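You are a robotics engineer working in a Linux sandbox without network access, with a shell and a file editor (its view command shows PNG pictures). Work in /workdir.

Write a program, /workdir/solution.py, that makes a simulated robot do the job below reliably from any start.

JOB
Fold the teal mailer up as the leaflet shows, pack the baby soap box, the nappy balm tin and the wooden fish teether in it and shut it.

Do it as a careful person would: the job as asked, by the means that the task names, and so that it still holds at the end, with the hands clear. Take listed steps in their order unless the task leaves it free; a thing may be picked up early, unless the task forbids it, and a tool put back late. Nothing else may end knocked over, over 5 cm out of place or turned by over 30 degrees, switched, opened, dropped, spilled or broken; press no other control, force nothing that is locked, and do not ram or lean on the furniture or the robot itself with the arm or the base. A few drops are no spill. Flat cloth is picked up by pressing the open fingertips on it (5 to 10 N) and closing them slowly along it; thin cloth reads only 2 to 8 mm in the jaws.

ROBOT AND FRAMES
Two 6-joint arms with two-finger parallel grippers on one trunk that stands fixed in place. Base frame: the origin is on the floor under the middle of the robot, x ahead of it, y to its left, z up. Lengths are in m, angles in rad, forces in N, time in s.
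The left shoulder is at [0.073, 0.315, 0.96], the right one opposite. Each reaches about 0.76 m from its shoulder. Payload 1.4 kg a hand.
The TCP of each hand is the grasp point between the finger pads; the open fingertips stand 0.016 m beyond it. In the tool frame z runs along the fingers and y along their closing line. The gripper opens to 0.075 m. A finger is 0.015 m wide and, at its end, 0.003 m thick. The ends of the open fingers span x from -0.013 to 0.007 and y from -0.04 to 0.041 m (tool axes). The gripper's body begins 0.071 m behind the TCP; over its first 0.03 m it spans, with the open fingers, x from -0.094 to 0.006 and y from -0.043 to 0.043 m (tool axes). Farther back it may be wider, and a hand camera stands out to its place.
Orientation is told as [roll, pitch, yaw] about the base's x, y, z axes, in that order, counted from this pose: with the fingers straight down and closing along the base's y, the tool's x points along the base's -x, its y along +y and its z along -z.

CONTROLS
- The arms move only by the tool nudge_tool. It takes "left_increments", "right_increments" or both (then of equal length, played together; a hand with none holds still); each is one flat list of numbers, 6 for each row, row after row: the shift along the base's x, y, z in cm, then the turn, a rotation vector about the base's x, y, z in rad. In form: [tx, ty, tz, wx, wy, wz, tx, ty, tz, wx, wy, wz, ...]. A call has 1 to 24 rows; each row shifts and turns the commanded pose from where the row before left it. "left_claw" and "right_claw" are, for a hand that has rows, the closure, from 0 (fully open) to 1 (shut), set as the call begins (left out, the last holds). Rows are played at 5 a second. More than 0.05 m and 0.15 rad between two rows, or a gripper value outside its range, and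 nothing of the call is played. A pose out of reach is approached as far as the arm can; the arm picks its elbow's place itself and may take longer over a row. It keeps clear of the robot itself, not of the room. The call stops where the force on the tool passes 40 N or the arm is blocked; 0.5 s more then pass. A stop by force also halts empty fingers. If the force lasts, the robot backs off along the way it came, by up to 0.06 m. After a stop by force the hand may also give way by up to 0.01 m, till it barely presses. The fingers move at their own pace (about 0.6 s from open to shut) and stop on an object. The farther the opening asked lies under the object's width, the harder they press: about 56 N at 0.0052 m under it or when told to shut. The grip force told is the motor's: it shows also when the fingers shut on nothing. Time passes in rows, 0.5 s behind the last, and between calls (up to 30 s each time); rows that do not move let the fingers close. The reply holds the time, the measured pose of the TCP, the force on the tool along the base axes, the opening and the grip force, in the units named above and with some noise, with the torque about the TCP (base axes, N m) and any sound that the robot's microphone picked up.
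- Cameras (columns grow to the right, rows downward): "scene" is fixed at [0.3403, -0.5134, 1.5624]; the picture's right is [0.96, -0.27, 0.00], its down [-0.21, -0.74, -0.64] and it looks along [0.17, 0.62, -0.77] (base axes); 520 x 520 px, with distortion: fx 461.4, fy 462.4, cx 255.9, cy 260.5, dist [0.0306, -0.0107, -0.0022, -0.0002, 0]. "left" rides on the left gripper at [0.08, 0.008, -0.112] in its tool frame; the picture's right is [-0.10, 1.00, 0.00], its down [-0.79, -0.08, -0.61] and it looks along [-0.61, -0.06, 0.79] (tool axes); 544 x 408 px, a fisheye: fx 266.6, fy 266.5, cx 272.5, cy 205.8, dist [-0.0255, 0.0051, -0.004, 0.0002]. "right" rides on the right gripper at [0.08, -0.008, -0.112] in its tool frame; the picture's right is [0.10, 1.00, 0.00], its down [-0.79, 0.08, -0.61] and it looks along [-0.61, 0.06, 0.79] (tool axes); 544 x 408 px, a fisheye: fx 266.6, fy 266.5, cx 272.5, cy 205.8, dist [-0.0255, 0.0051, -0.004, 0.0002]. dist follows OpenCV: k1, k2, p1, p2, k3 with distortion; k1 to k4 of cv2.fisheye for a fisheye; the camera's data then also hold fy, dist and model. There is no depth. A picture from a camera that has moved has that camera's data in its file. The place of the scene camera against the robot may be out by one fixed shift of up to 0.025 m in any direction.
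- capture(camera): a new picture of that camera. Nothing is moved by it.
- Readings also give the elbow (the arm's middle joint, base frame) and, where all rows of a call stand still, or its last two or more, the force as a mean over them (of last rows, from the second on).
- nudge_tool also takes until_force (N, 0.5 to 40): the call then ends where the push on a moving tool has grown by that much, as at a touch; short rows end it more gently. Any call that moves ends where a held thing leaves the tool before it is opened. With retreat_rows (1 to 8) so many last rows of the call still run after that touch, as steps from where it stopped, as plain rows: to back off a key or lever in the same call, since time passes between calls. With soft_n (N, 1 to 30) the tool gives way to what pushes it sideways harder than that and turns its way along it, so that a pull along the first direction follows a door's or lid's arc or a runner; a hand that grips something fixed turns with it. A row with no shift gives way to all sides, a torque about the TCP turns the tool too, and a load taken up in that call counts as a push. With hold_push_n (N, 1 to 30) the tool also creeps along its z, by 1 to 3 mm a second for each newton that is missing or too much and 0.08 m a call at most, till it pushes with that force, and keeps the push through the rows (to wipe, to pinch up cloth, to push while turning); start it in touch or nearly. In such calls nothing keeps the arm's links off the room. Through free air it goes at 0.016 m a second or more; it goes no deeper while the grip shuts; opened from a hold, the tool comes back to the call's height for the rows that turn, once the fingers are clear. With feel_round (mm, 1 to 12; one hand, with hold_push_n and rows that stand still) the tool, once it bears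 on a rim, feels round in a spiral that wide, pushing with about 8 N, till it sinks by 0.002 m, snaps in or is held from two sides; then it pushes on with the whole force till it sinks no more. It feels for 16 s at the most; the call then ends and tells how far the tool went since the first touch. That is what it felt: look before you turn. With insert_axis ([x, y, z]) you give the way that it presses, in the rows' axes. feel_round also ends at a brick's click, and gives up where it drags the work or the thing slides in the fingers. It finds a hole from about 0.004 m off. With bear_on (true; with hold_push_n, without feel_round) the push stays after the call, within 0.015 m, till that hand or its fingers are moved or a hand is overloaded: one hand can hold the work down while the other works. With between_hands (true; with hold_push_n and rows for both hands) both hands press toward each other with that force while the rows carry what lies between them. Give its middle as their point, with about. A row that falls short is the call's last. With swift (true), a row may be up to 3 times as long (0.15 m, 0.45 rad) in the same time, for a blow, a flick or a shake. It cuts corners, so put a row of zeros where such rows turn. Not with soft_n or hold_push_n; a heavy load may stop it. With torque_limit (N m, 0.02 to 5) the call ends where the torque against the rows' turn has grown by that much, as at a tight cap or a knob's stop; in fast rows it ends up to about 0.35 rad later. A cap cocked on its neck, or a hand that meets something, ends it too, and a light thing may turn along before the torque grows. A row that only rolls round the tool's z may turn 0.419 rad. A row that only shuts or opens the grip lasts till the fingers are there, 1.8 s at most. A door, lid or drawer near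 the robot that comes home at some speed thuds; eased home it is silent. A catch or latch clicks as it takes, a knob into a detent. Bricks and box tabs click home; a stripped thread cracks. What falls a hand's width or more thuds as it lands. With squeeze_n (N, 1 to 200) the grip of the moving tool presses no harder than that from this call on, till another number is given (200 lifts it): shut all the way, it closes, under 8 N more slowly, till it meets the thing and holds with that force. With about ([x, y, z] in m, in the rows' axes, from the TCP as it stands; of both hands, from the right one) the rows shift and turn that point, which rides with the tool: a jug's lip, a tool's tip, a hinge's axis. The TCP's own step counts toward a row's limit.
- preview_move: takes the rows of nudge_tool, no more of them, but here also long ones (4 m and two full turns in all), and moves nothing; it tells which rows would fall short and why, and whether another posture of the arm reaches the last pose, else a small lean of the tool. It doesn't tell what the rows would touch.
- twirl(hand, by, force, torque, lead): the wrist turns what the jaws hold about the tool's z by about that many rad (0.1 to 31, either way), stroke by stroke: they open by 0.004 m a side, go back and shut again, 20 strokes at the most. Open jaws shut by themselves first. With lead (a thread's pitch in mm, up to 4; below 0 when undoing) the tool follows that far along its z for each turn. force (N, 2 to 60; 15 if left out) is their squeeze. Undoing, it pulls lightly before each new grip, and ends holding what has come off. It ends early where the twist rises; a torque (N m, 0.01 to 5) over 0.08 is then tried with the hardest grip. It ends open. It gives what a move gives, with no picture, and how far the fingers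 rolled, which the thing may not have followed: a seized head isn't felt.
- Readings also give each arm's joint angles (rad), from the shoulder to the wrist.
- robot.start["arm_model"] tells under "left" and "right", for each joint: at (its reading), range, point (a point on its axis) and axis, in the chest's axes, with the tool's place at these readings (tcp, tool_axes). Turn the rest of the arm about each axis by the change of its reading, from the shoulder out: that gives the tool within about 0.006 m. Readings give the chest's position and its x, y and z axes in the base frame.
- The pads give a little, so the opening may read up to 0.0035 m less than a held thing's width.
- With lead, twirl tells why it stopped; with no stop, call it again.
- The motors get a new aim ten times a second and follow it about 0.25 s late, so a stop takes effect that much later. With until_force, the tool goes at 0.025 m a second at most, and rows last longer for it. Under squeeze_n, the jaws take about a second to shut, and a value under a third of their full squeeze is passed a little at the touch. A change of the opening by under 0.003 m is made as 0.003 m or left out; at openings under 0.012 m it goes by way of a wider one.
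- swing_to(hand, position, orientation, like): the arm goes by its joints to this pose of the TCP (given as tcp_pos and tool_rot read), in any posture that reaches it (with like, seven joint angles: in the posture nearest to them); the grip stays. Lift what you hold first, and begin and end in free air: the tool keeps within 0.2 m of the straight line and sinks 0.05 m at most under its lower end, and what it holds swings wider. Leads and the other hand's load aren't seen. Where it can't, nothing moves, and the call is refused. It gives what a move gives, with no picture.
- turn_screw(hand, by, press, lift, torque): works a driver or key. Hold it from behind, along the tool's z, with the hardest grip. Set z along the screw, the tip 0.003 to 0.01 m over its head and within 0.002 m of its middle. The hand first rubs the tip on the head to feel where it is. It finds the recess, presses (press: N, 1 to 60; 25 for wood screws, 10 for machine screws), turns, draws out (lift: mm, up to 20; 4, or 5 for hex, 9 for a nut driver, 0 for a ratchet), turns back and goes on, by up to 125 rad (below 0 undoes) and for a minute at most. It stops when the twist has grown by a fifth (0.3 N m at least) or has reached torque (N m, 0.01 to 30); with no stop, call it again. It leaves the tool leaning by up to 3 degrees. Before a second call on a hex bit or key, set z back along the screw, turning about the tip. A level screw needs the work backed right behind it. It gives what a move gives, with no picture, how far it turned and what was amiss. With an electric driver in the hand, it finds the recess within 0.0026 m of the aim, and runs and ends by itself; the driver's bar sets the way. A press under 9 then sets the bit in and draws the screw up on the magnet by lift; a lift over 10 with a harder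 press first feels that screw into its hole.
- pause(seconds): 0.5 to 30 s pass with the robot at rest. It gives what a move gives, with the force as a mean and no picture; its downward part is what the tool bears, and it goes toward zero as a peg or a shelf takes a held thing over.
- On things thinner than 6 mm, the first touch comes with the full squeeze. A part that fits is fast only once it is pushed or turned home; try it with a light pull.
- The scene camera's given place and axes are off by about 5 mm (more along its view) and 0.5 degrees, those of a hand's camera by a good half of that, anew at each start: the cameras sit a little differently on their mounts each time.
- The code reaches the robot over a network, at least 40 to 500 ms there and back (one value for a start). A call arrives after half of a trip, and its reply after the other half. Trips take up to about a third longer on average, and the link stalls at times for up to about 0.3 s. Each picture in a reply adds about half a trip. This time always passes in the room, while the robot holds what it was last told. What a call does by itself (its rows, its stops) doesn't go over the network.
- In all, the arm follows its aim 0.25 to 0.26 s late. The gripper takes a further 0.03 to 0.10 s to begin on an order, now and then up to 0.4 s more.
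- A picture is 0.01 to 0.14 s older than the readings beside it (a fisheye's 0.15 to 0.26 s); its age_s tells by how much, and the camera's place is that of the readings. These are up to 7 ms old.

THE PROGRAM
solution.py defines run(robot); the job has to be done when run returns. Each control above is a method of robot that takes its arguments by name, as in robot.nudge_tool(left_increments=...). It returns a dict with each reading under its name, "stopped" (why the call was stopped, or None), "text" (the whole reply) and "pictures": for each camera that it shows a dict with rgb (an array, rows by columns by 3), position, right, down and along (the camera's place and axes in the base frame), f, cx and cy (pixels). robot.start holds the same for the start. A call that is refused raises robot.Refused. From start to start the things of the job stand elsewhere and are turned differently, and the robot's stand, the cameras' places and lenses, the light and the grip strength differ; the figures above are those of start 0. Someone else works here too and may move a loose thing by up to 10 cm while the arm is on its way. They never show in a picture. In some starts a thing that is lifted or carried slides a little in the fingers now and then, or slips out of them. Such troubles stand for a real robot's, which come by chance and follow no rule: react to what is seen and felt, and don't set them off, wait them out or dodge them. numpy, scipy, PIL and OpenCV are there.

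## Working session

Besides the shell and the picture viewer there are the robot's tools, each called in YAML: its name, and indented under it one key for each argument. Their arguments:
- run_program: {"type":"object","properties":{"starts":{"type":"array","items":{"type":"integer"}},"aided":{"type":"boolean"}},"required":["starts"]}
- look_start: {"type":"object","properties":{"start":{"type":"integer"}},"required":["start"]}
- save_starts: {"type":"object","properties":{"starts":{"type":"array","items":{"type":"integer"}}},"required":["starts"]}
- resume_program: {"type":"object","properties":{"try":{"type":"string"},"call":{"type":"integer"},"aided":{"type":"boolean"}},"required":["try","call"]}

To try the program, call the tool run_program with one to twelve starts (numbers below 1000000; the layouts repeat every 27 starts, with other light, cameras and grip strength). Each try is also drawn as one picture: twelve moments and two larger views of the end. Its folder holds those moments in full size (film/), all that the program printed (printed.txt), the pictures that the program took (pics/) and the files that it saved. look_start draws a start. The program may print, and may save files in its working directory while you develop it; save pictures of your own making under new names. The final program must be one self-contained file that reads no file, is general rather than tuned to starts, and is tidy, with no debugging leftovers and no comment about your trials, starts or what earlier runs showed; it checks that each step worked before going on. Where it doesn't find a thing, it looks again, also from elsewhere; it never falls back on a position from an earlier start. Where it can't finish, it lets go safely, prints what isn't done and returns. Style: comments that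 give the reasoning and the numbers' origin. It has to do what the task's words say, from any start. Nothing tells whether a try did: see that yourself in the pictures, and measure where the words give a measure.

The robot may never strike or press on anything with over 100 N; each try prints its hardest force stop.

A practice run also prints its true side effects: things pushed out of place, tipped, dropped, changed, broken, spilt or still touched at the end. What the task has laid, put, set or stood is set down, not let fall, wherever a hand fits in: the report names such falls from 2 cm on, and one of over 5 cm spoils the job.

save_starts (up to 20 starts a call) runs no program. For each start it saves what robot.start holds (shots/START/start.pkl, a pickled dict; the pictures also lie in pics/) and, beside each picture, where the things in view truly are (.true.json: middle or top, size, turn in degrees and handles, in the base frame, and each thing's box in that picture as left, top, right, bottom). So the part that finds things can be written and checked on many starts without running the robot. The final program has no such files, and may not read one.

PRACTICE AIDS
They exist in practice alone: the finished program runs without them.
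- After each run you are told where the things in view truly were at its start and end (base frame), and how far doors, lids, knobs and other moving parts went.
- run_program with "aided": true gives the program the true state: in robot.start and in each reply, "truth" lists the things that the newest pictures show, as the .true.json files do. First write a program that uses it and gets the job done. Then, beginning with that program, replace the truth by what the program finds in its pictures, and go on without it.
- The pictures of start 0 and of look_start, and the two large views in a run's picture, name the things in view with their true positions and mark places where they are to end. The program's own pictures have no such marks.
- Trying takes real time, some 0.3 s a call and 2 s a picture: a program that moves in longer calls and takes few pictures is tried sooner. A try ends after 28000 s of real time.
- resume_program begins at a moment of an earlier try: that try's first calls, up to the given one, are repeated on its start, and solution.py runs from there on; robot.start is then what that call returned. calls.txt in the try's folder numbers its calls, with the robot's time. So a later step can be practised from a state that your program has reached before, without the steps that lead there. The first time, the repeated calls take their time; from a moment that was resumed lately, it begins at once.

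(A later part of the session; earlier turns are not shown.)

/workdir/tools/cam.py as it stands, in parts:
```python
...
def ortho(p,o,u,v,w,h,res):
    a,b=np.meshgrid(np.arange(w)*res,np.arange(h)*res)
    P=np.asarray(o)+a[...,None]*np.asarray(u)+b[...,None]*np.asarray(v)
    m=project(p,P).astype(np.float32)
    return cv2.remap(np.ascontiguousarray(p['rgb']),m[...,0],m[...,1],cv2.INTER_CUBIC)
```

```bash
cd /workdir && ls -R runs | head -50; cut -c1-900 runs/003_start0/printed.txt; cat runs/003_start0/calls.txt | head -12
```

```text
runs:
003_start0

runs/003_start0:
calls.txt
film
film.png
pics
printed.txt
solution.py

runs/003_start0/film:
00_0s.png
01_6s.png
02_6s.png
03_11s.png
04_11s.png
05_16s.png
06_16s.png
07_21s.png
08_21s.png
09_26s.png
10_26s.png
11_27s.png

runs/003_start0/pics:
000_left.json
000_left.png
000_right.json
000_right.png
000_scene.json
000_scene.png
007_right.json
007_right.png
031_scene.json
031_scene.png
032_right.json
032_right.png
['stopped', 'text', 'time_s', 'left_tcp_pos', 'left_tool_rot', 'left_wrist_force', 'left_wrist_torque', 'left_opening', 'left_finger_force', 'left_joint angles', 'left_elbow', 'right_tcp_pos', 'right_tool_rot', 'right_wrist_force', 'right_wrist_torque', 'right_opening', 'right_finger_force', 'right_joint angles', 'right_elbow', 'chest position', 'chest axes', 'truth', 'pictures', 'arm_model'] ['Refused', '__class__', '__delattr__', '__dict__', '__dir__', '__doc__', '__eq__', '__firstlineno__', '__format__', '__ge__', '__getattr__', '__getattribute__', '__getstate__', '__gt__', '__hash__', '__init__', '__init_subclass__', '__le__', '__lt__', '__module__', '__ne__', '__new__', '__reduce__', '__reduce_ex__', '__repr__', '__setattr__', '__sizeof__', '__static_attributes__', '__str__', '__subclasshook__', '__weakref__',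 '_answer', '_n', 'start']
still wall 0.32 t 1.0 [0.2724, -0.0327, 0.9526] [0.0, -0.007, 0.005] [-0.9, -0.6, 0.1] 0.075 None []
time_s: 1.0
left_tcp_pos: [0.2562, 0.5931, 0.9535]
left_tool_rot: [0.012, 0.002, 0.003]
left_wrist_force: [-0.4, 0.1, 0.1]
left_mean force: [-0.02, -0.18, -0.23]
left_wrist_torque: [-0.03, 0.01, 0.0]
left_opening: 0.075
left_finger_force: 0.0
left_joint angles: [-0.88, 0.408, 0.0, 1.436, 1.29, 1.58, -0.876]
left_elbow: [0.1401, 0.396, 1.2021]
right_tcp_pos: [0.2724, -0.0327, 0.9526]
right_tool_rot: [0.0, -0.007, 0.005]
right_wrist_force: [-0.9, -0.6, 0.1]
right_mean force: [-0.23, 0.08, -0.22]
right_wrist_torque: [0.05, 0.03, 0.01]
right_opening: 0.075
right_finger_force: 0.1
right_joint angles: [0.808, 0.379, 0.0, 1.48, 1.279, 1.576, 0.803]
right_elbow: [0.141, -0.2151, 1.205]
right joints allow a turn about the tool's z of: [1.222, -2.967]
chest position: [0.0002, 0.0001, 0.9601]
chest axes: [[1.0, 0.0, 0.0], [0.0, 1.0, 0.0], [0.0, 0.0, 1.0]]
['stopped', 'text', 'time_s', 'left_tcp_pos', 'left_tool_rot', 'left_wrist_force', 'left_mean force', 'left_wrist_torque', 'left_opening', 'left_finger_force', 'left_joint angles', 'left_elbow', 'right_tcp_pos', 'right_tool_rot', 'right_wrist_force', 'right_mean force', 'right_wrist_torque', 'right_opening', 'right_finger_force', 'right_joint angles', 'right_elbow', "right joints allow a turn about the tool's z of", 'chest position', 'chest axes', 'truth', 'pictures']
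still wall 0.33 t 2.0 [0.2724, -0.0327, 0.9526] [0.0, -0.007, 0.005] [-0.8, 0.5, 0.6] 0.075 None []
still wall 0.33 t 3.1 [0.2724, -0.0327, 0.9526] [0.0, -0.007, 0.005] [-0.2, -0.2, 0.2] 0.075 None []
x+10 wall 0.50 t 4.7 [0.371, -0.0328, 0.953] [-0.002, -0.011, 0.0] [-5.5, -4.0, -1.5] 0.075 None []
pause wall 0.30 t 5.9 [0.3712, -0.0327, 0.9531] [0.0, -0.012, 0.0] [-3.3, -1.8, -1.1] 0.075 None []
0.9814884662628174 ['stopped', 'text', 'taken', 'truth', 'pictures']
taken
x+.2 wall 0.33 t 6.9 [0.3731, -0.0319, 0.9536] [0.0, -0.012, -0.002] [-3.5, -2.5, -0.4] 0.075 None []
x+.2 wall 0.26 t 7.7 [0.3762, -0.0323, 0.9532] [0.0, -0.012, 0.0] [-3.8, -2.7, -1.8] 0.075 None []
x+.2 wall 0.26 t 8.6 [0.3784, -0.0322, 0.9524] [-0.002, -0.011, 0.0] [-5.4, -3.5, -2.4] 0.075 None []
x+.2 wall 0.25 t 9.4 [0.381, -0.0325, 0.9534] [0.0, -0.012, -0.002] [-0.8, -0.9, -0.5] 0.075 None []
x+.2 wall 0.25 t 10.3 [0.3827, -0.0324, 0.9527] [0.0, -0.012, 0.0] [-3.3, -2.3, -2.0] 0.075 None []
x+.2 wall 0.23 t 11.1 [0.3855, -0.0326, 0.9532] [0.0, -0.012, 0.0] [-3.4, -1.4, -1.6] 0.075 None []
x-.2 wall 0.49 t 11.9 [0.3828, -0.0336, 0.9513] [-0.007, -0.005, 0.001] [0.8, 0.7, -0.3] 0.075 None []
x-.2 wall 0.29 t 12.8 [0.3807, -0.0339, 0.951] [-0.007, -0.003, 0.003] [4.6, 2.3, 1.1] 0.075 None []
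x-.2 wall 0.27 t 13.6 [0.3789, -0.0345, 0.952] [-0.007, -0.003, 0.005] [4.6, 2.0, 1.1] 0.075 None []
x-.2 wall 0.32 t 14.4 [0.377, -0.0347, 0.9519] [-0.007, -0.003, 0.007] [3.7, 1.6, 0.6] 0.075 None []
x-.2 wall 0.31 t 15.3 [0.3746, -0.0335, 0.9518] [-0.007, -0.004, 0.011] [5.0, 3.4, 1.7] 0.075 None []
x-.2 wall 0.27 t 16.1 [0.3726, -0.0346, 0.9513] [-0.007, -0.002, 0.011] [3.5, 3.0, 1.1] 0.075 None []
down wall 1.09 t 18.8 [0.445, 0.0171, 0.8149] [0.011, -0.024, 0.0] [-1.5, 0.2, 1.2] 0.0 None []
touch wall 0.57 t 20.6 [0.436, 0.0113, 0.7883] [-0.021, 0.014, 0.002] [4.2, 4.2, -1.2] 0.0 stopped in row 6 (right hand): the force on the tool changed by as much as was asked; the commanded pose now lies on the row's line, as far along as the tool got []
time_s: 20.6
left_tcp_pos: [0.2564, 0.5931, 0.9535]
left_tool_rot: [0.012, 0.002, 0.003]
left_wrist_force: [0.0, 0.7, -0.4]
left_wrist_torque: [0.01, 0.03, 0.0]
left_opening: 0.075
left_finger_force: 0.0
left_joint angles: [-0.88, 0.408, 0.0, 1.435, 1.29, 1.58, -0.876]
left_elbow: [0.1401, 0.396, 1.2021]
right_tcp_pos: [0.436, 0.0113, 0.7883]
right_tool_rot: [-0.021, 0.014, 0.002]
right_wrist_force: [4.2, 4.2, -1.2]
right_wrist_torque: [-0.05, 0.04, 0.02]
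right_opening: 0.0
right_finger_force: 43.4
right_joint angles: [0.641, 1.328, 0.0, 0.464, 1.374, 1.578, 0.639]
right_elbow: [0.282, -0.1352, 1.023]
right joints allow a turn about the tool's z of: [1.396, -0.175]
chest position: [0.0002, 0.0001, 0.9601]
chest axes: [[1.0, 0.0, 0.0], [0.0, 1.0, 0.0], [0.0, 0.0, 1.0]]
stopped in row 6 (right hand): the force on the tool changed by as much as was asked; the commanded pose now lies on the row's line, as far along as the tool got
z-.3 wall 0.29 t 21.4 [0.4352, 0.011, 0.7858] [-0.019, 0.014, 0.002] [-1.8, -0.8, -1.4] 0.0 None []
z-.3 wall 0.54 t 22.2 [0.436, 0.0116, 0.7843] [-0.018, 0.01, 0.002] [-1.0, -0.5, -0.4] 0.0 None []
z-.3 wall 0.30 t 23.1 [0.4361, 0.0119, 0.7822] [-0.016, 0.008, 0.002] [-1.2, -0.7, 1.1] 0.0 None []
z-.3 wall 0.31 t 23.9 [0.4359, 0.0117, 0.7785] [-0.016, 0.007, 0.002] [-2.1, -1.8, 1.5] 0.0 None []
z-.3 wall 0.32 t 24.8 [0.4362, 0.0123, 0.7761] [-0.016, 0.009, 0.002] [-2.8, -1.7, 0.4] 0.0 None []
z-.3 wall 0.32 t 25.6 [0.4365, 0.012, 0.7738] [-0.014, 0.007, 0.002] [0.4, -0.3, 1.8] 0.0 None []
taken
[{'name': 'teal mailer', 'centre': [0.458, 0.062, 0.741], 'size': [0.206, 0.108, 0.003], 'yaw': -74.0, 'tilt': 0, 'foot_top_z': [0.74, 0.743]}, {'name': 'baby soap box', 'centre': [0.396, 0.491, 0.749], 'size': [0.075, 0.048, 0.019], 'yaw': 87.0, 'tilt': 0, 'foot_top_z': [0.74, 0.759]}, {'name': 'teal mailer inside', 'top': [0.462, 0.063, 0.743], 'size': [0.162, 0.081], 'yaw': -74.0}, {'name': 'nappy balm tin', 'centre': [0.54, 0.346, 0.749], 'size': [0.05, 0.05, 0.019], 'yaw': -96.0, 'tilt': 0, 'foot_top_z': [0.74, 0.759]}, {'name': 'wooden fish teether', 'centre': [0.424, -0.245, 0.749], 'size': [0.088, 0.046, 0.018], 'yaw': 64.0, 'tilt': 0, 'foot_top_z': [0.74, 0.758]}, {'name': 'teal mailer front wall',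 'centre': [0.379, 0.038, 0.741], 'moves': 'turns', 'axis': [-0.28, 0.96, 0.0], 'pivot': [0.406, 0.046, 0.741], 'now': 0.0, 'shut_open': [90.0, 0.0]}, {'name': 'teal mailer right front
0.1565556526184082 {'stopped': None, 'text': 'right hand would fall short: row 1, 2 (row 1: joint 4 at its end (1 is at the shoulder); short by 0.047 m and 0.0 rad; no clear posture reaches the last pose from here)', 'right hand would fall short': 'row 1, 2 (row 1: joint 4 at its end (1 is at the shoulder); short by 0.047 m and 0.0 rad; no clear posture reaches the last pose from here)', 'truth': [{'name': 'teal mailer', 'centre': [0.458, 0.062, 0.741], 'size': [0.206, 0.108, 0.003], 'yaw': -74.0, 'tilt': 0, 'foot_top_z': [0.74, 0.743]}, {'name': 'baby soap box', 'centre': [0.396, 0.491, 0.749], 'size': [0.075, 0.048, 0.019], 'yaw': 87.0, 'tilt': 0, 'foot_top_z': [0.74, 0.759]}, {'name': 'teal mailer inside', 'top': [0.462, 0.063, 0.743], 'size': [0.162, 0.081], 'yaw': -74.0}, {'name': 'nappy balm tin', 'centre': [0.54, 0.346, 0.749], 'size': [0.05, 0.05, 0.019], 'yaw': -96.0, 'tilt': 0,
up wall 0.43 t 27.4 [0.4379, 0.0132, 0.827] [-0.003, -0.007, 0.002] [-1.6, -1.6, 1.1] 0.0 None []
1 1.0 s nudge_tool
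2 2.0 s nudge_tool
3 3.1 s nudge_tool
4 4.7 s nudge_tool
5 5.9 s pause
6 6.0 s capture
7 6.9 s nudge_tool
8 7.7 s nudge_tool
9 8.6 s nudge_tool
10 9.4 s nudge_tool
11 10.3 s nudge_tool
12 11.1 s nudge_tool
```

View /workdir/runs/003_start0/film.png

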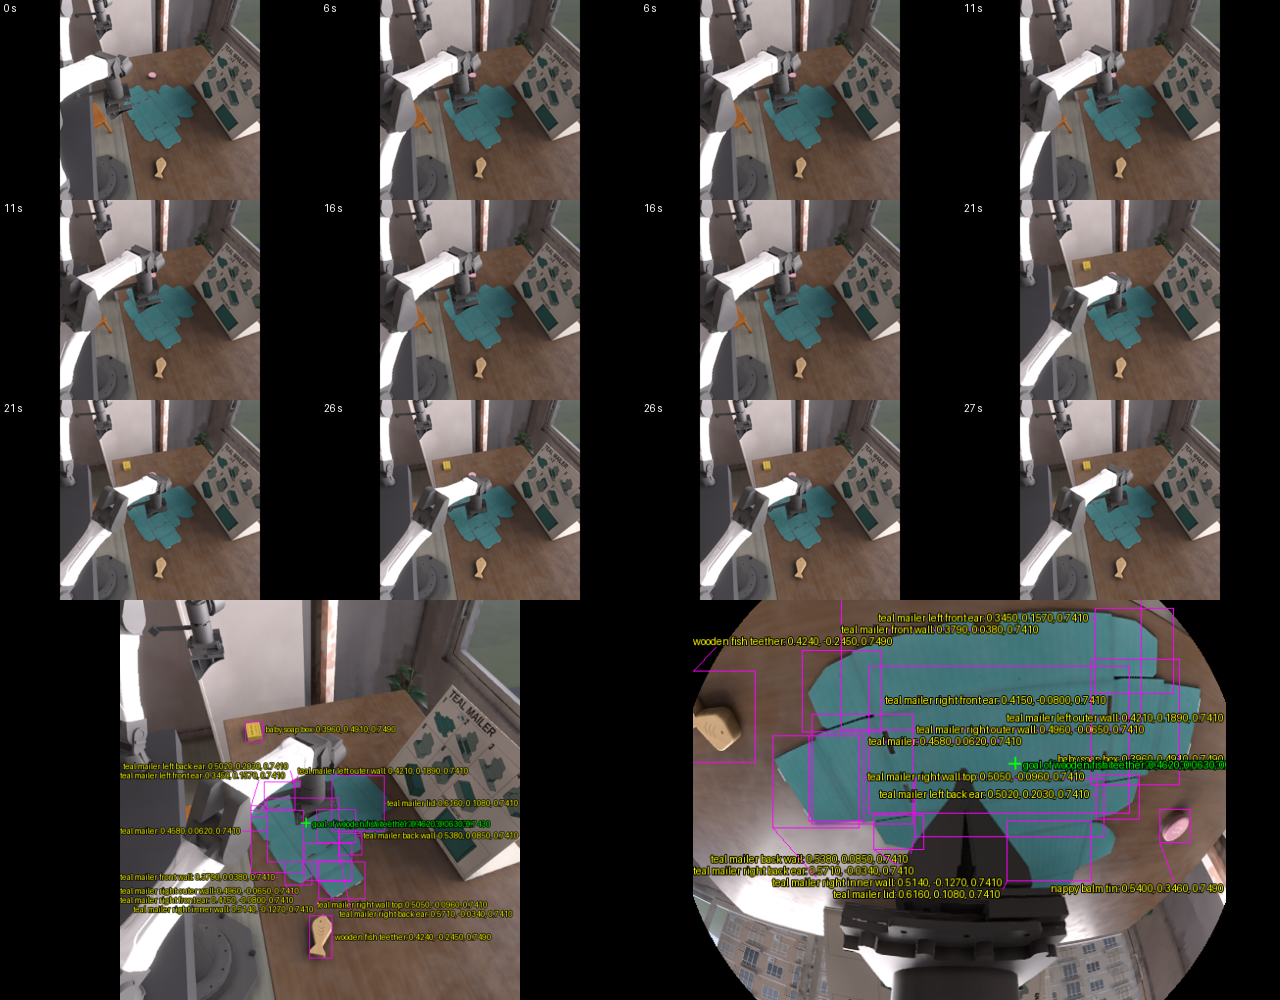

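```bash
cd /workdir && cat > tools/base.py <<'E'
import numpy as np, cv2, time, pickle, json, sys, os
from scipy.spatial.transform import Rotation as Rot
np.set_printoptions(suppress=True,precision=4,linewidth=200)
DOWN=np.diag([-1.,1.,-1.])
def rv(v): return Rot.from_rotvec(np.asarray(v,float)).as_matrix()
def lg(R): return Rot.from_matrix(R).as_rotvec()
def rpy(a): return Rot.from_euler('xyz',a).as_matrix()@DOWN
def to_rpy(R): return Rot.from_matrix(R@DOWN.T).as_euler('xyz')
def rz(a): return rv([0,0,a])
def T(R=np.eye(3),p=(0,0,0)):
    M=np.eye(4); M[:3,:3]=R; M[:3,3]=p; return M
def inv(M): return T(M[:3,:3].T,-M[:3,:3].T@M[:3,3])
def app(M,P): return np.asarray(P,float)@M[:3,:3].T+M[:3,3]
def unit(v): v=np.asarray(v,float); return v/np.linalg.norm(v)
def rod(a,t):
    x,y,z=a; c,s=np.cos(t),np.sin(t); k=1-c
    return np.array([[c+x*x*k,x*y*k-z*s,x*z*k+y*s],[y*x*k+z*s,c+y*y*k,y*z*k-x*s],[z*x*k-y*s,z*y*k+x*s,c+z*z*k]])
J=[0,1,3,4,5,6]
class Arm:
    def __init__(s,start,h):
        m=start['arm_model'][h]; s.h=h
        C=T(np.array(start['chest axes']).T,start['chest position'])
        s.at=np.array(m['at'])[J]; s.rng=np.array(m['range'])[J]
        s.pt=app(C,np.array(m['point'])[J]); s.ax=np.array(m['axis'])[J]@C[:3,:3].T
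        s.ax/=np.linalg.norm(s.ax,axis=1,keepdims=True)
        R=Rot.from_matrix(np.array(m['tool_axes']).T).as_matrix()
        s.tool=C@T(R,m['tcp'])
    def fk(s,q,full=False):
        R=np.eye(3); p=np.zeros(3); pts=[];axs=[];fr=[]
        for i in range(6):
            pts.append(R@s.pt[i]+p); axs.append(R@s.ax[i])
            Q=rod(s.ax[i],q[i]-s.at[i]); p=p+R@(s.pt[i]-Q@s.pt[i]); R=R@Q; fr.append(T(R,p))
        M=fr[-1]@s.tool
        return (M,np.array(pts),np.array(axs),fr) if full else M
    def ik(s,M,q0,it=40,margin=0.0):
        q=np.array(q0,float)
        for _ in range(it):
            A,pts,axs,_f=s.fk(q,True)
            e=np.r_[M[:3,3]-A[:3,3],0.2*lg(M[:3,:3]@A[:3,:3].T)]
            if np.abs(e).max()<1e-5: break
            Jm=np.c_[np.cross(axs,A[:3,3]-pts),0.2*axs].T
            d=np.linalg.solve(Jm.T@Jm+1e-5*np.eye(6),Jm.T@e)
            d*=min(1,0.4/np.abs(d).max())
            q=np.clip(q+d,s.rng[:,0]+margin,s.rng[:,1]-margin)
        return q,np.linalg.norm(e)
def pose_of(r,h): return T(rpy(r[h+'_tool_rot']),r[h+'_tcp_pos'])
def q_of(r,h): return np.array(r[h+'_joint angles'])[J]
def interp(A,B,t): return T(rv(t*lg(B[:3,:3]@A[:3,:3].T))@A[:3,:3],A[:3,3]+t*(B[:3,3]-A[:3,3]))
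class Bot:
    def __init__(s,robot,start=None):
        s.robot=robot; s.r=robot.start; st=start or robot.start
        s.arm={h:Arm(st,h) for h in ('left','right')}
        s.cmd={h:pose_of(s.r,h) for h in s.arm}; s.log=[]
    def pose(s,h): return pose_of(s.r,h)
    def force(s,h): return np.array(s.r.get(h+'_mean force',s.r[h+'_wrist_force']))
    def play(s,paths,claw={},**kw):
        n=max(len(p) for p in paths.values())
        for k in range(0,n,24):
            a={}
            for h,p in paths.items():
                rows=[]
                for i in range(k,min(n,k+24)):
                    B=p[min(i,len(p)-1)]; A=s.cmd[h]
                    rows+=list(100*(B[:3,3]-A[:3,3]))+list(lg(B[:3,:3]@A[:3,:3].T)); s.cmd[h]=B
                a[h+'_increments']=[float(x) for x in rows]
                if h in claw: a[h+'_claw']=claw[h]
            s.r=s.robot.nudge_tool(**a,**kw)
            if s.r['stopped']:
                print('STOP',s.r['stopped'])
                for h in paths: s.cmd[h]=s.pose(h)
                return False
        return True
    def line(s,A,B,step=0.03,turn=0.12):
        n=int(max(1,np.ceil(np.linalg.norm(B[:3,3]-A[:3,3])/step),np.ceil(np.linalg.norm(lg(B[:3,:3]@A[:3,:3].T))/turn)))
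        return [interp(A,B,(i+1)/n) for i in range(n)]
    def go(s,h,B,step=0.03,claw=None,**kw):
        Bs=B if isinstance(B,list) else [B]; p=[];A=s.cmd[h]
        for B in Bs: p+=s.line(A,B,step); A=B
        return s.play({h:p},{} if claw is None else {h:claw},**kw)
    def swing(s,h,B,**kw):
        s.r=s.robot.swing_to(hand=h,position=[float(x) for x in B[:3,3]],orientation=[float(x) for x in to_rpy(B[:3,:3])],**kw); s.cmd[h]=B
        if s.r['stopped']: print('STOP',s.r['stopped']); s.cmd[h]=s.pose(h)
    def snap(s,c,tag=''):
        r=s.robot.capture(camera=c); p=r['pictures'][c]
        s.log.append(dict(tag=tag,cam=c,pic=p,r={k:v for k,v in s.r.items() if k not in('pictures','text')},truth=r.get('truth'),cmd=dict(s.cmd)))
        return p
    def save(s): pickle.dump(s.log,open('log.pkl','wb'))
def tool(z,x):
    z=unit(z); x=np.asarray(x,float); x=unit(x-z*(x@z)); return np.c_[x,np.cross(z,x),z]
E
cat > solution.py <<'E'
import sys; sys.path.insert(0,'/workdir/tools')
from base import *
def run(robot):
    b=Bot(robot); print(os.getcwd())
    rng=np.random.default_rng(0)
    c=np.array([0.42,0.0,0.74])
    for h,sg in (('right',-1),('left',1)):
        o='left' if h=='right' else 'right'
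        b.go(o,T(rpy([0,0,0]),[0.25,-sg*0.42,0.93]))
        n=0
        while n<30:
            p=np.array([rng.uniform(.27,.45),rng.uniform(-.1,.2)*sg,rng.uniform(.79,.92)])
            R=rv([rng.uniform(-.5,.5),rng.uniform(-.6,.3),0])@rz(-sg*rng.uniform(-.6,1.7))@DOWN
            M=T(R,p); q=q_of(b.r,h); ok=True
            for P in b.line(b.cmd[h],M):
                q,e=b.arm[h].ik(P,q,margin=0.08); ok&=e<1e-3 and q[2]>.35
            if not ok: continue
            b.go(h,M,claw=float(n%3)/2); b.r=robot.pause(seconds=0.5); b.snap(h); n+=1
            if n%10==0: b.snap('scene')
        b.go(h,T(rpy([0,0,0]),[0.28,sg*0.2,0.93]))
    b.save()
E
```

```text
(no output)
```

run_program:
  starts: [9]
  aided: true

```text
start 9: the program ran to its end; ended at 260 s after 190 calls; force stops 0; side effects: none; picture: runs/004_start9/film.png
truly, at the start (base frame, m): teal mailer middle [0.333, 0.003, 0.741], turned -91.0 degrees; baby soap box middle [0.469, 0.451, 0.749], turned 64.0 degrees; teal mailer inside top [0.337, 0.003, 0.743], turned -91.0 degrees; nappy balm tin middle [0.491, 0.267, 0.749], turned -99.0 degrees; wooden fish teether middle [0.286, -0.413, 0.749], turned 152.0 degrees; teal mailer right outer wall middle [0.33, -0.13, 0.741], turned to -0.0 degrees (shut 90.0, open 0.0); teal mailer right wall top middle [0.329, -0.162, 0.741], turned to 0.0 degrees (shut 90.0, open 0.0); teal mailer right front ear middle [0.249, -0.119, 0.741], turned to -0.0 degrees (shut 90.0, open 0.0); teal mailer right back ear middle [0.412, -0.123, 0.741], turned to 0.0 degrees (shut 90.0, open 0.0); teal mailer right inner wall middle [0.329, -0.194, 0.741], turned to 0.0 degrees (shut 90.0, open 0.0); teal mailer front wall middle [0.25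, 0.005, 0.741], turned to 0.0 degrees (shut 90.0, open 0.0); teal mailer back wall middle [0.416, 0.001, 0.741], turned to -0.0 degrees (shut 90.0, open 0.0); teal mailer left wall top middle [0.337, 0.167, 0.741], turned to 0.0 degrees (shut 90.0, open 0.0); teal mailer left outer wall middle [0.336, 0.135, 0.741], turned to -0.0 degrees (shut 90.0, open 0.0); teal mailer left front ear middle [0.254, 0.128, 0.741], turned to -0.0 degrees (shut 90.0, open 0.0); teal mailer left inner wall middle [0.338, 0.199, 0.741], turned to 0.0 degrees (shut 90.0, open 0.0)
truly, at the end (base frame, m): teal mailer middle [0.333, 0.003, 0.741], turned -91.0 degrees; baby soap box middle [0.469, 0.451, 0.749], turned 64.0 degrees; teal mailer inside top [0.337, 0.003, 0.743], turned -91.0 degrees; nappy balm tin middle [0.491, 0.267, 0.749], turned -99.0 degrees; wooden fish teether middle [0.286, -0.413, 0.749], turned 152.0 degrees; teal mailer left inner wall middle [0.338, 0.199, 0.741], turned to 0.0 degrees (shut 90.0, open 0.0); teal mailer left wall top middle [0.337, 0.167, 0.741], turned to 0.0 degrees (shut 90.0, open 0.0); teal mailer left front ear middle [0.254, 0.128, 0.741], turned to -0.0 degrees (shut 90.0, open 0.0); teal mailer left outer wall middle [0.336, 0.135, 0.741], turned to -0.0 degrees (shut 90.0, open 0.0); teal mailer left back ear middle [0.418, 0.124, 0.741], turned to 0.0 degrees (shut 90.0, open 0.0); teal mailer front wall middle [0.25, 0.005, 0.741], turned to 0.0 degrees (shut 90.0, open 0.0); teal mailer right inner wall middle [0.329, -0.194, 0.741], turned to 0.0 degrees (shut 90.0, open 0.0); teal mailer left lid wing middle [0.501, 0.112, 0.741], turned to 0.0 degrees (shut 90.0, open 0.0); teal mailer back wall middle [0.416, 0.001,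 0.741], turned to -0.0 degrees (shut 90.0, open 0.0); teal mailer right wall top middle [0.329, -0.162, 0.741], turned to 0.0 degrees (shut 90.0, open 0.0); teal mailer right outer wall middle [0.33, -0.13, 0.741], turned to -0.0 degrees (shut 90.0, open 0.0)
truly, parts that move: teal mailer right outer wall turns from 90 (shut) to 0 (open) degrees: -0 at the start, -0 to -0 on the way, -0 at the end; teal mailer right wall top turns from 90 (shut) to 0 (open) degrees: 0 at the start, 0 to 0 on the way, 0 at the end; teal mailer right front ear turns from 90 (shut) to 0 (open) degrees: -0 at the start, -0 to -0 on the way, -0 at the end; teal mailer right back ear turns from 90 (shut) to 0 (open) degrees: 0 at the start, 0 to 0 on the way, 0 at the end; teal mailer right inner wall turns from 90 (shut) to 0 (open) degrees: 0 at the start, 0 to 0 on the way, 0 at the end; teal mailer front wall turns from 90 (shut) to 0 (open) degrees: 0 at the start, 0 to 0 on the way, 0 at the end; teal mailer back wall turns from 90 (shut) to 0 (open) degrees: -0 at the start, -0 to -0 on the way, -0 at the end; teal mailer left wall top turns from 90 (shut) to 0 (open) degrees: 0 at the start, 0 to 0 on the way, 0 at the end
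/workdir/runs/004_start9
```

```bash
cd /workdir && cat > tools/mont.py <<'E'
import sys,pickle,numpy as np,cv2
def mont(ims,out,cols=3,labels=None,scale=1.0):
    h=max(i.shape[0] for i in ims); w=max(i.shape[1] for i in ims); rows=(len(ims)+cols-1)//cols
    W=np.zeros((rows*h,cols*w,3),np.uint8)
    for k,im in enumerate(ims):
        y,x=(k//cols)*h,(k%cols)*w; W[y:y+im.shape[0],x:x+im.shape[1]]=im
        if labels: cv2.putText(W,str(labels[k]),(x+4,y+16),0,0.55,(255,255,0),1,cv2.LINE_AA)
    if scale!=1: W=cv2.resize(W,None,fx=scale,fy=scale,interpolation=cv2.INTER_AREA if scale<1 else cv2.INTER_CUBIC)
    cv2.imwrite(out,W[...,::-1])
if __name__=='__main__':
    import glob
    d=glob.glob('/workdir/runs/%s*'%sys.argv[1])[0]
    L=pickle.load(open(d+'/log.pkl','rb'))
    idx=eval('list(range(len(L)))[%s]'%sys.argv[2]) if ':' in sys.argv[2] else eval('[%s]'%sys.argv[2])
    mont([L[i]['pic']['rgb'] for i in idx],'/workdir/v/a.png',int(sys.argv[3]) if len(sys.argv)>3 else 3,['%d %s'%(i,L[i]['tag']) for i in idx],float(sys.argv[4]) if len(sys.argv)>4 else 1)
E
python3 tools/mont.py 004 0:12
```

```text
(no output)
```

View /workdir/v/a.png

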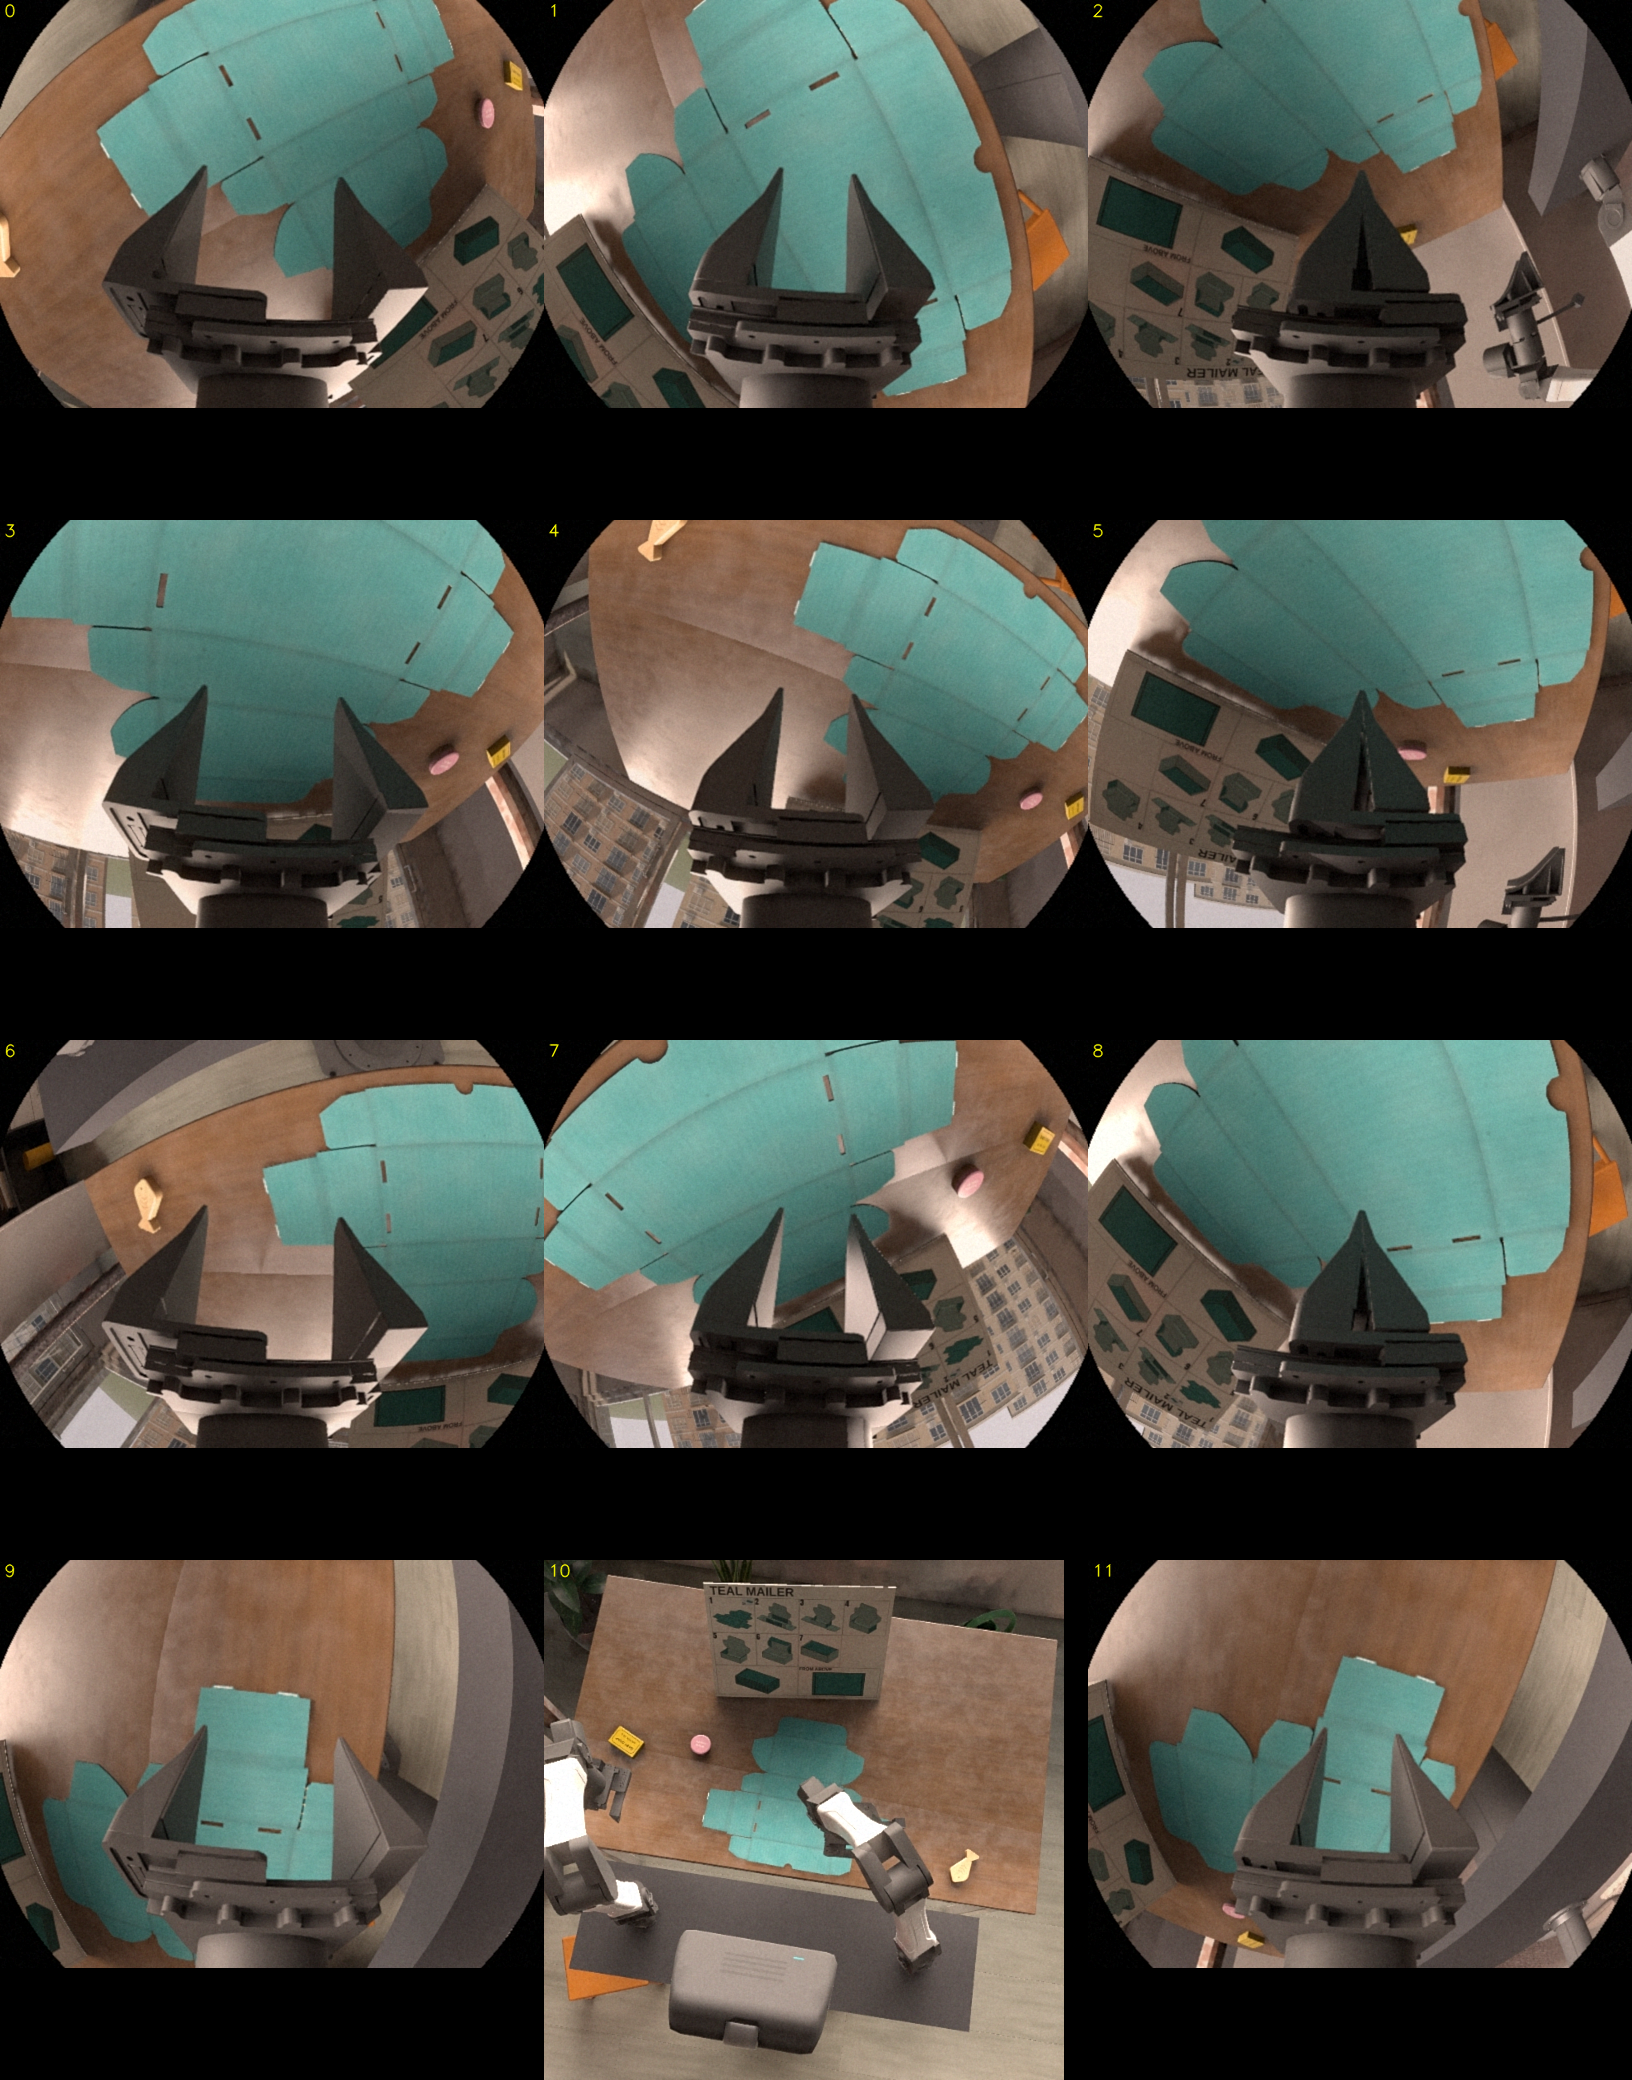

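```bash
cd /workdir && cat > tools/o1.py <<'E'
import sys; sys.path.insert(0,'/workdir/tools')
from base import *; from cam import *
res=0.0005
ims=[]
for i in [23,25,26,18,7,15,19,21,4,1,16,22,24]:
    s=pickle.load(open(f'shots/{i}/start.pkl','rb')); p=s['pictures']['scene']
    m=[t for t in json.load(open(f'shots/{i}/pics/000_scene.true.json'))['things'] if t['name']=='teal mailer'][0]
    a=np.radians(m['yaw']); u=np.array([np.cos(a),np.sin(a),0]); v=np.array([-np.sin(a),np.cos(a),0]); c=np.array(m['centre']); c[2]=.7425
    im=ortho(p,c-.26*u+.29*v,u,-v,1041,861,res); ims.append(im.astype(np.float32))
def teal(im): return np.clip(((im[...,1]+im[...,2])/2-im[...,0])/(im.sum(-1)/3+10)*2+.3,0,1).astype(np.float32)
ref=teal(ims[0]); out=[]
for im in ims:
    W=np.eye(2,3,dtype=np.float32)
    for sg in (12,3):
        _,W=cv2.findTransformECC(cv2.GaussianBlur(ref,(0,0),sg),cv2.GaussianBlur(teal(im),(0,0),sg),W,cv2.MOTION_AFFINE,(3,100,1e-6))
    out.append((W,cv2.warpAffine(im,W,(1041,861),flags=cv2.INTER_CUBIC|cv2.WARP_INVERSE_MAP)))
Wm=np.mean([w for w,_ in out],0); print(Wm)
A=np.median([o for _,o in out],0); A=cv2.warpAffine(A,Wm,(1041,861),flags=cv2.INTER_CUBIC)
np.save('v/blank.npy',A)
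A=cv2.resize(np.clip(A,0,255).astype(np.uint8),None,fx=1.5,fy=1.5,interpolation=cv2.INTER_CUBIC)
for x in range(-240,260,20):
    X=int((x+260)*3); cv2.line(A,(X,0),(X,12),(255,255,0)); cv2.putText(A,str(x),(X-12,26),0,.4,(255,255,0))
for y in range(-120,290,20):
    Y=int((290-y)*3); cv2.line(A,(0,Y),(12,Y),(255,255,0)); cv2.putText(A,str(y),(14,Y+4),0,.4,(255,255,0))
cv2.imwrite('v/a.png',A[...,::-1])
E
python3 tools/o1.py
```

```text
[[ 1.0053  0.0021 19.0131]
 [-0.0079  1.0087  0.7576]]
```

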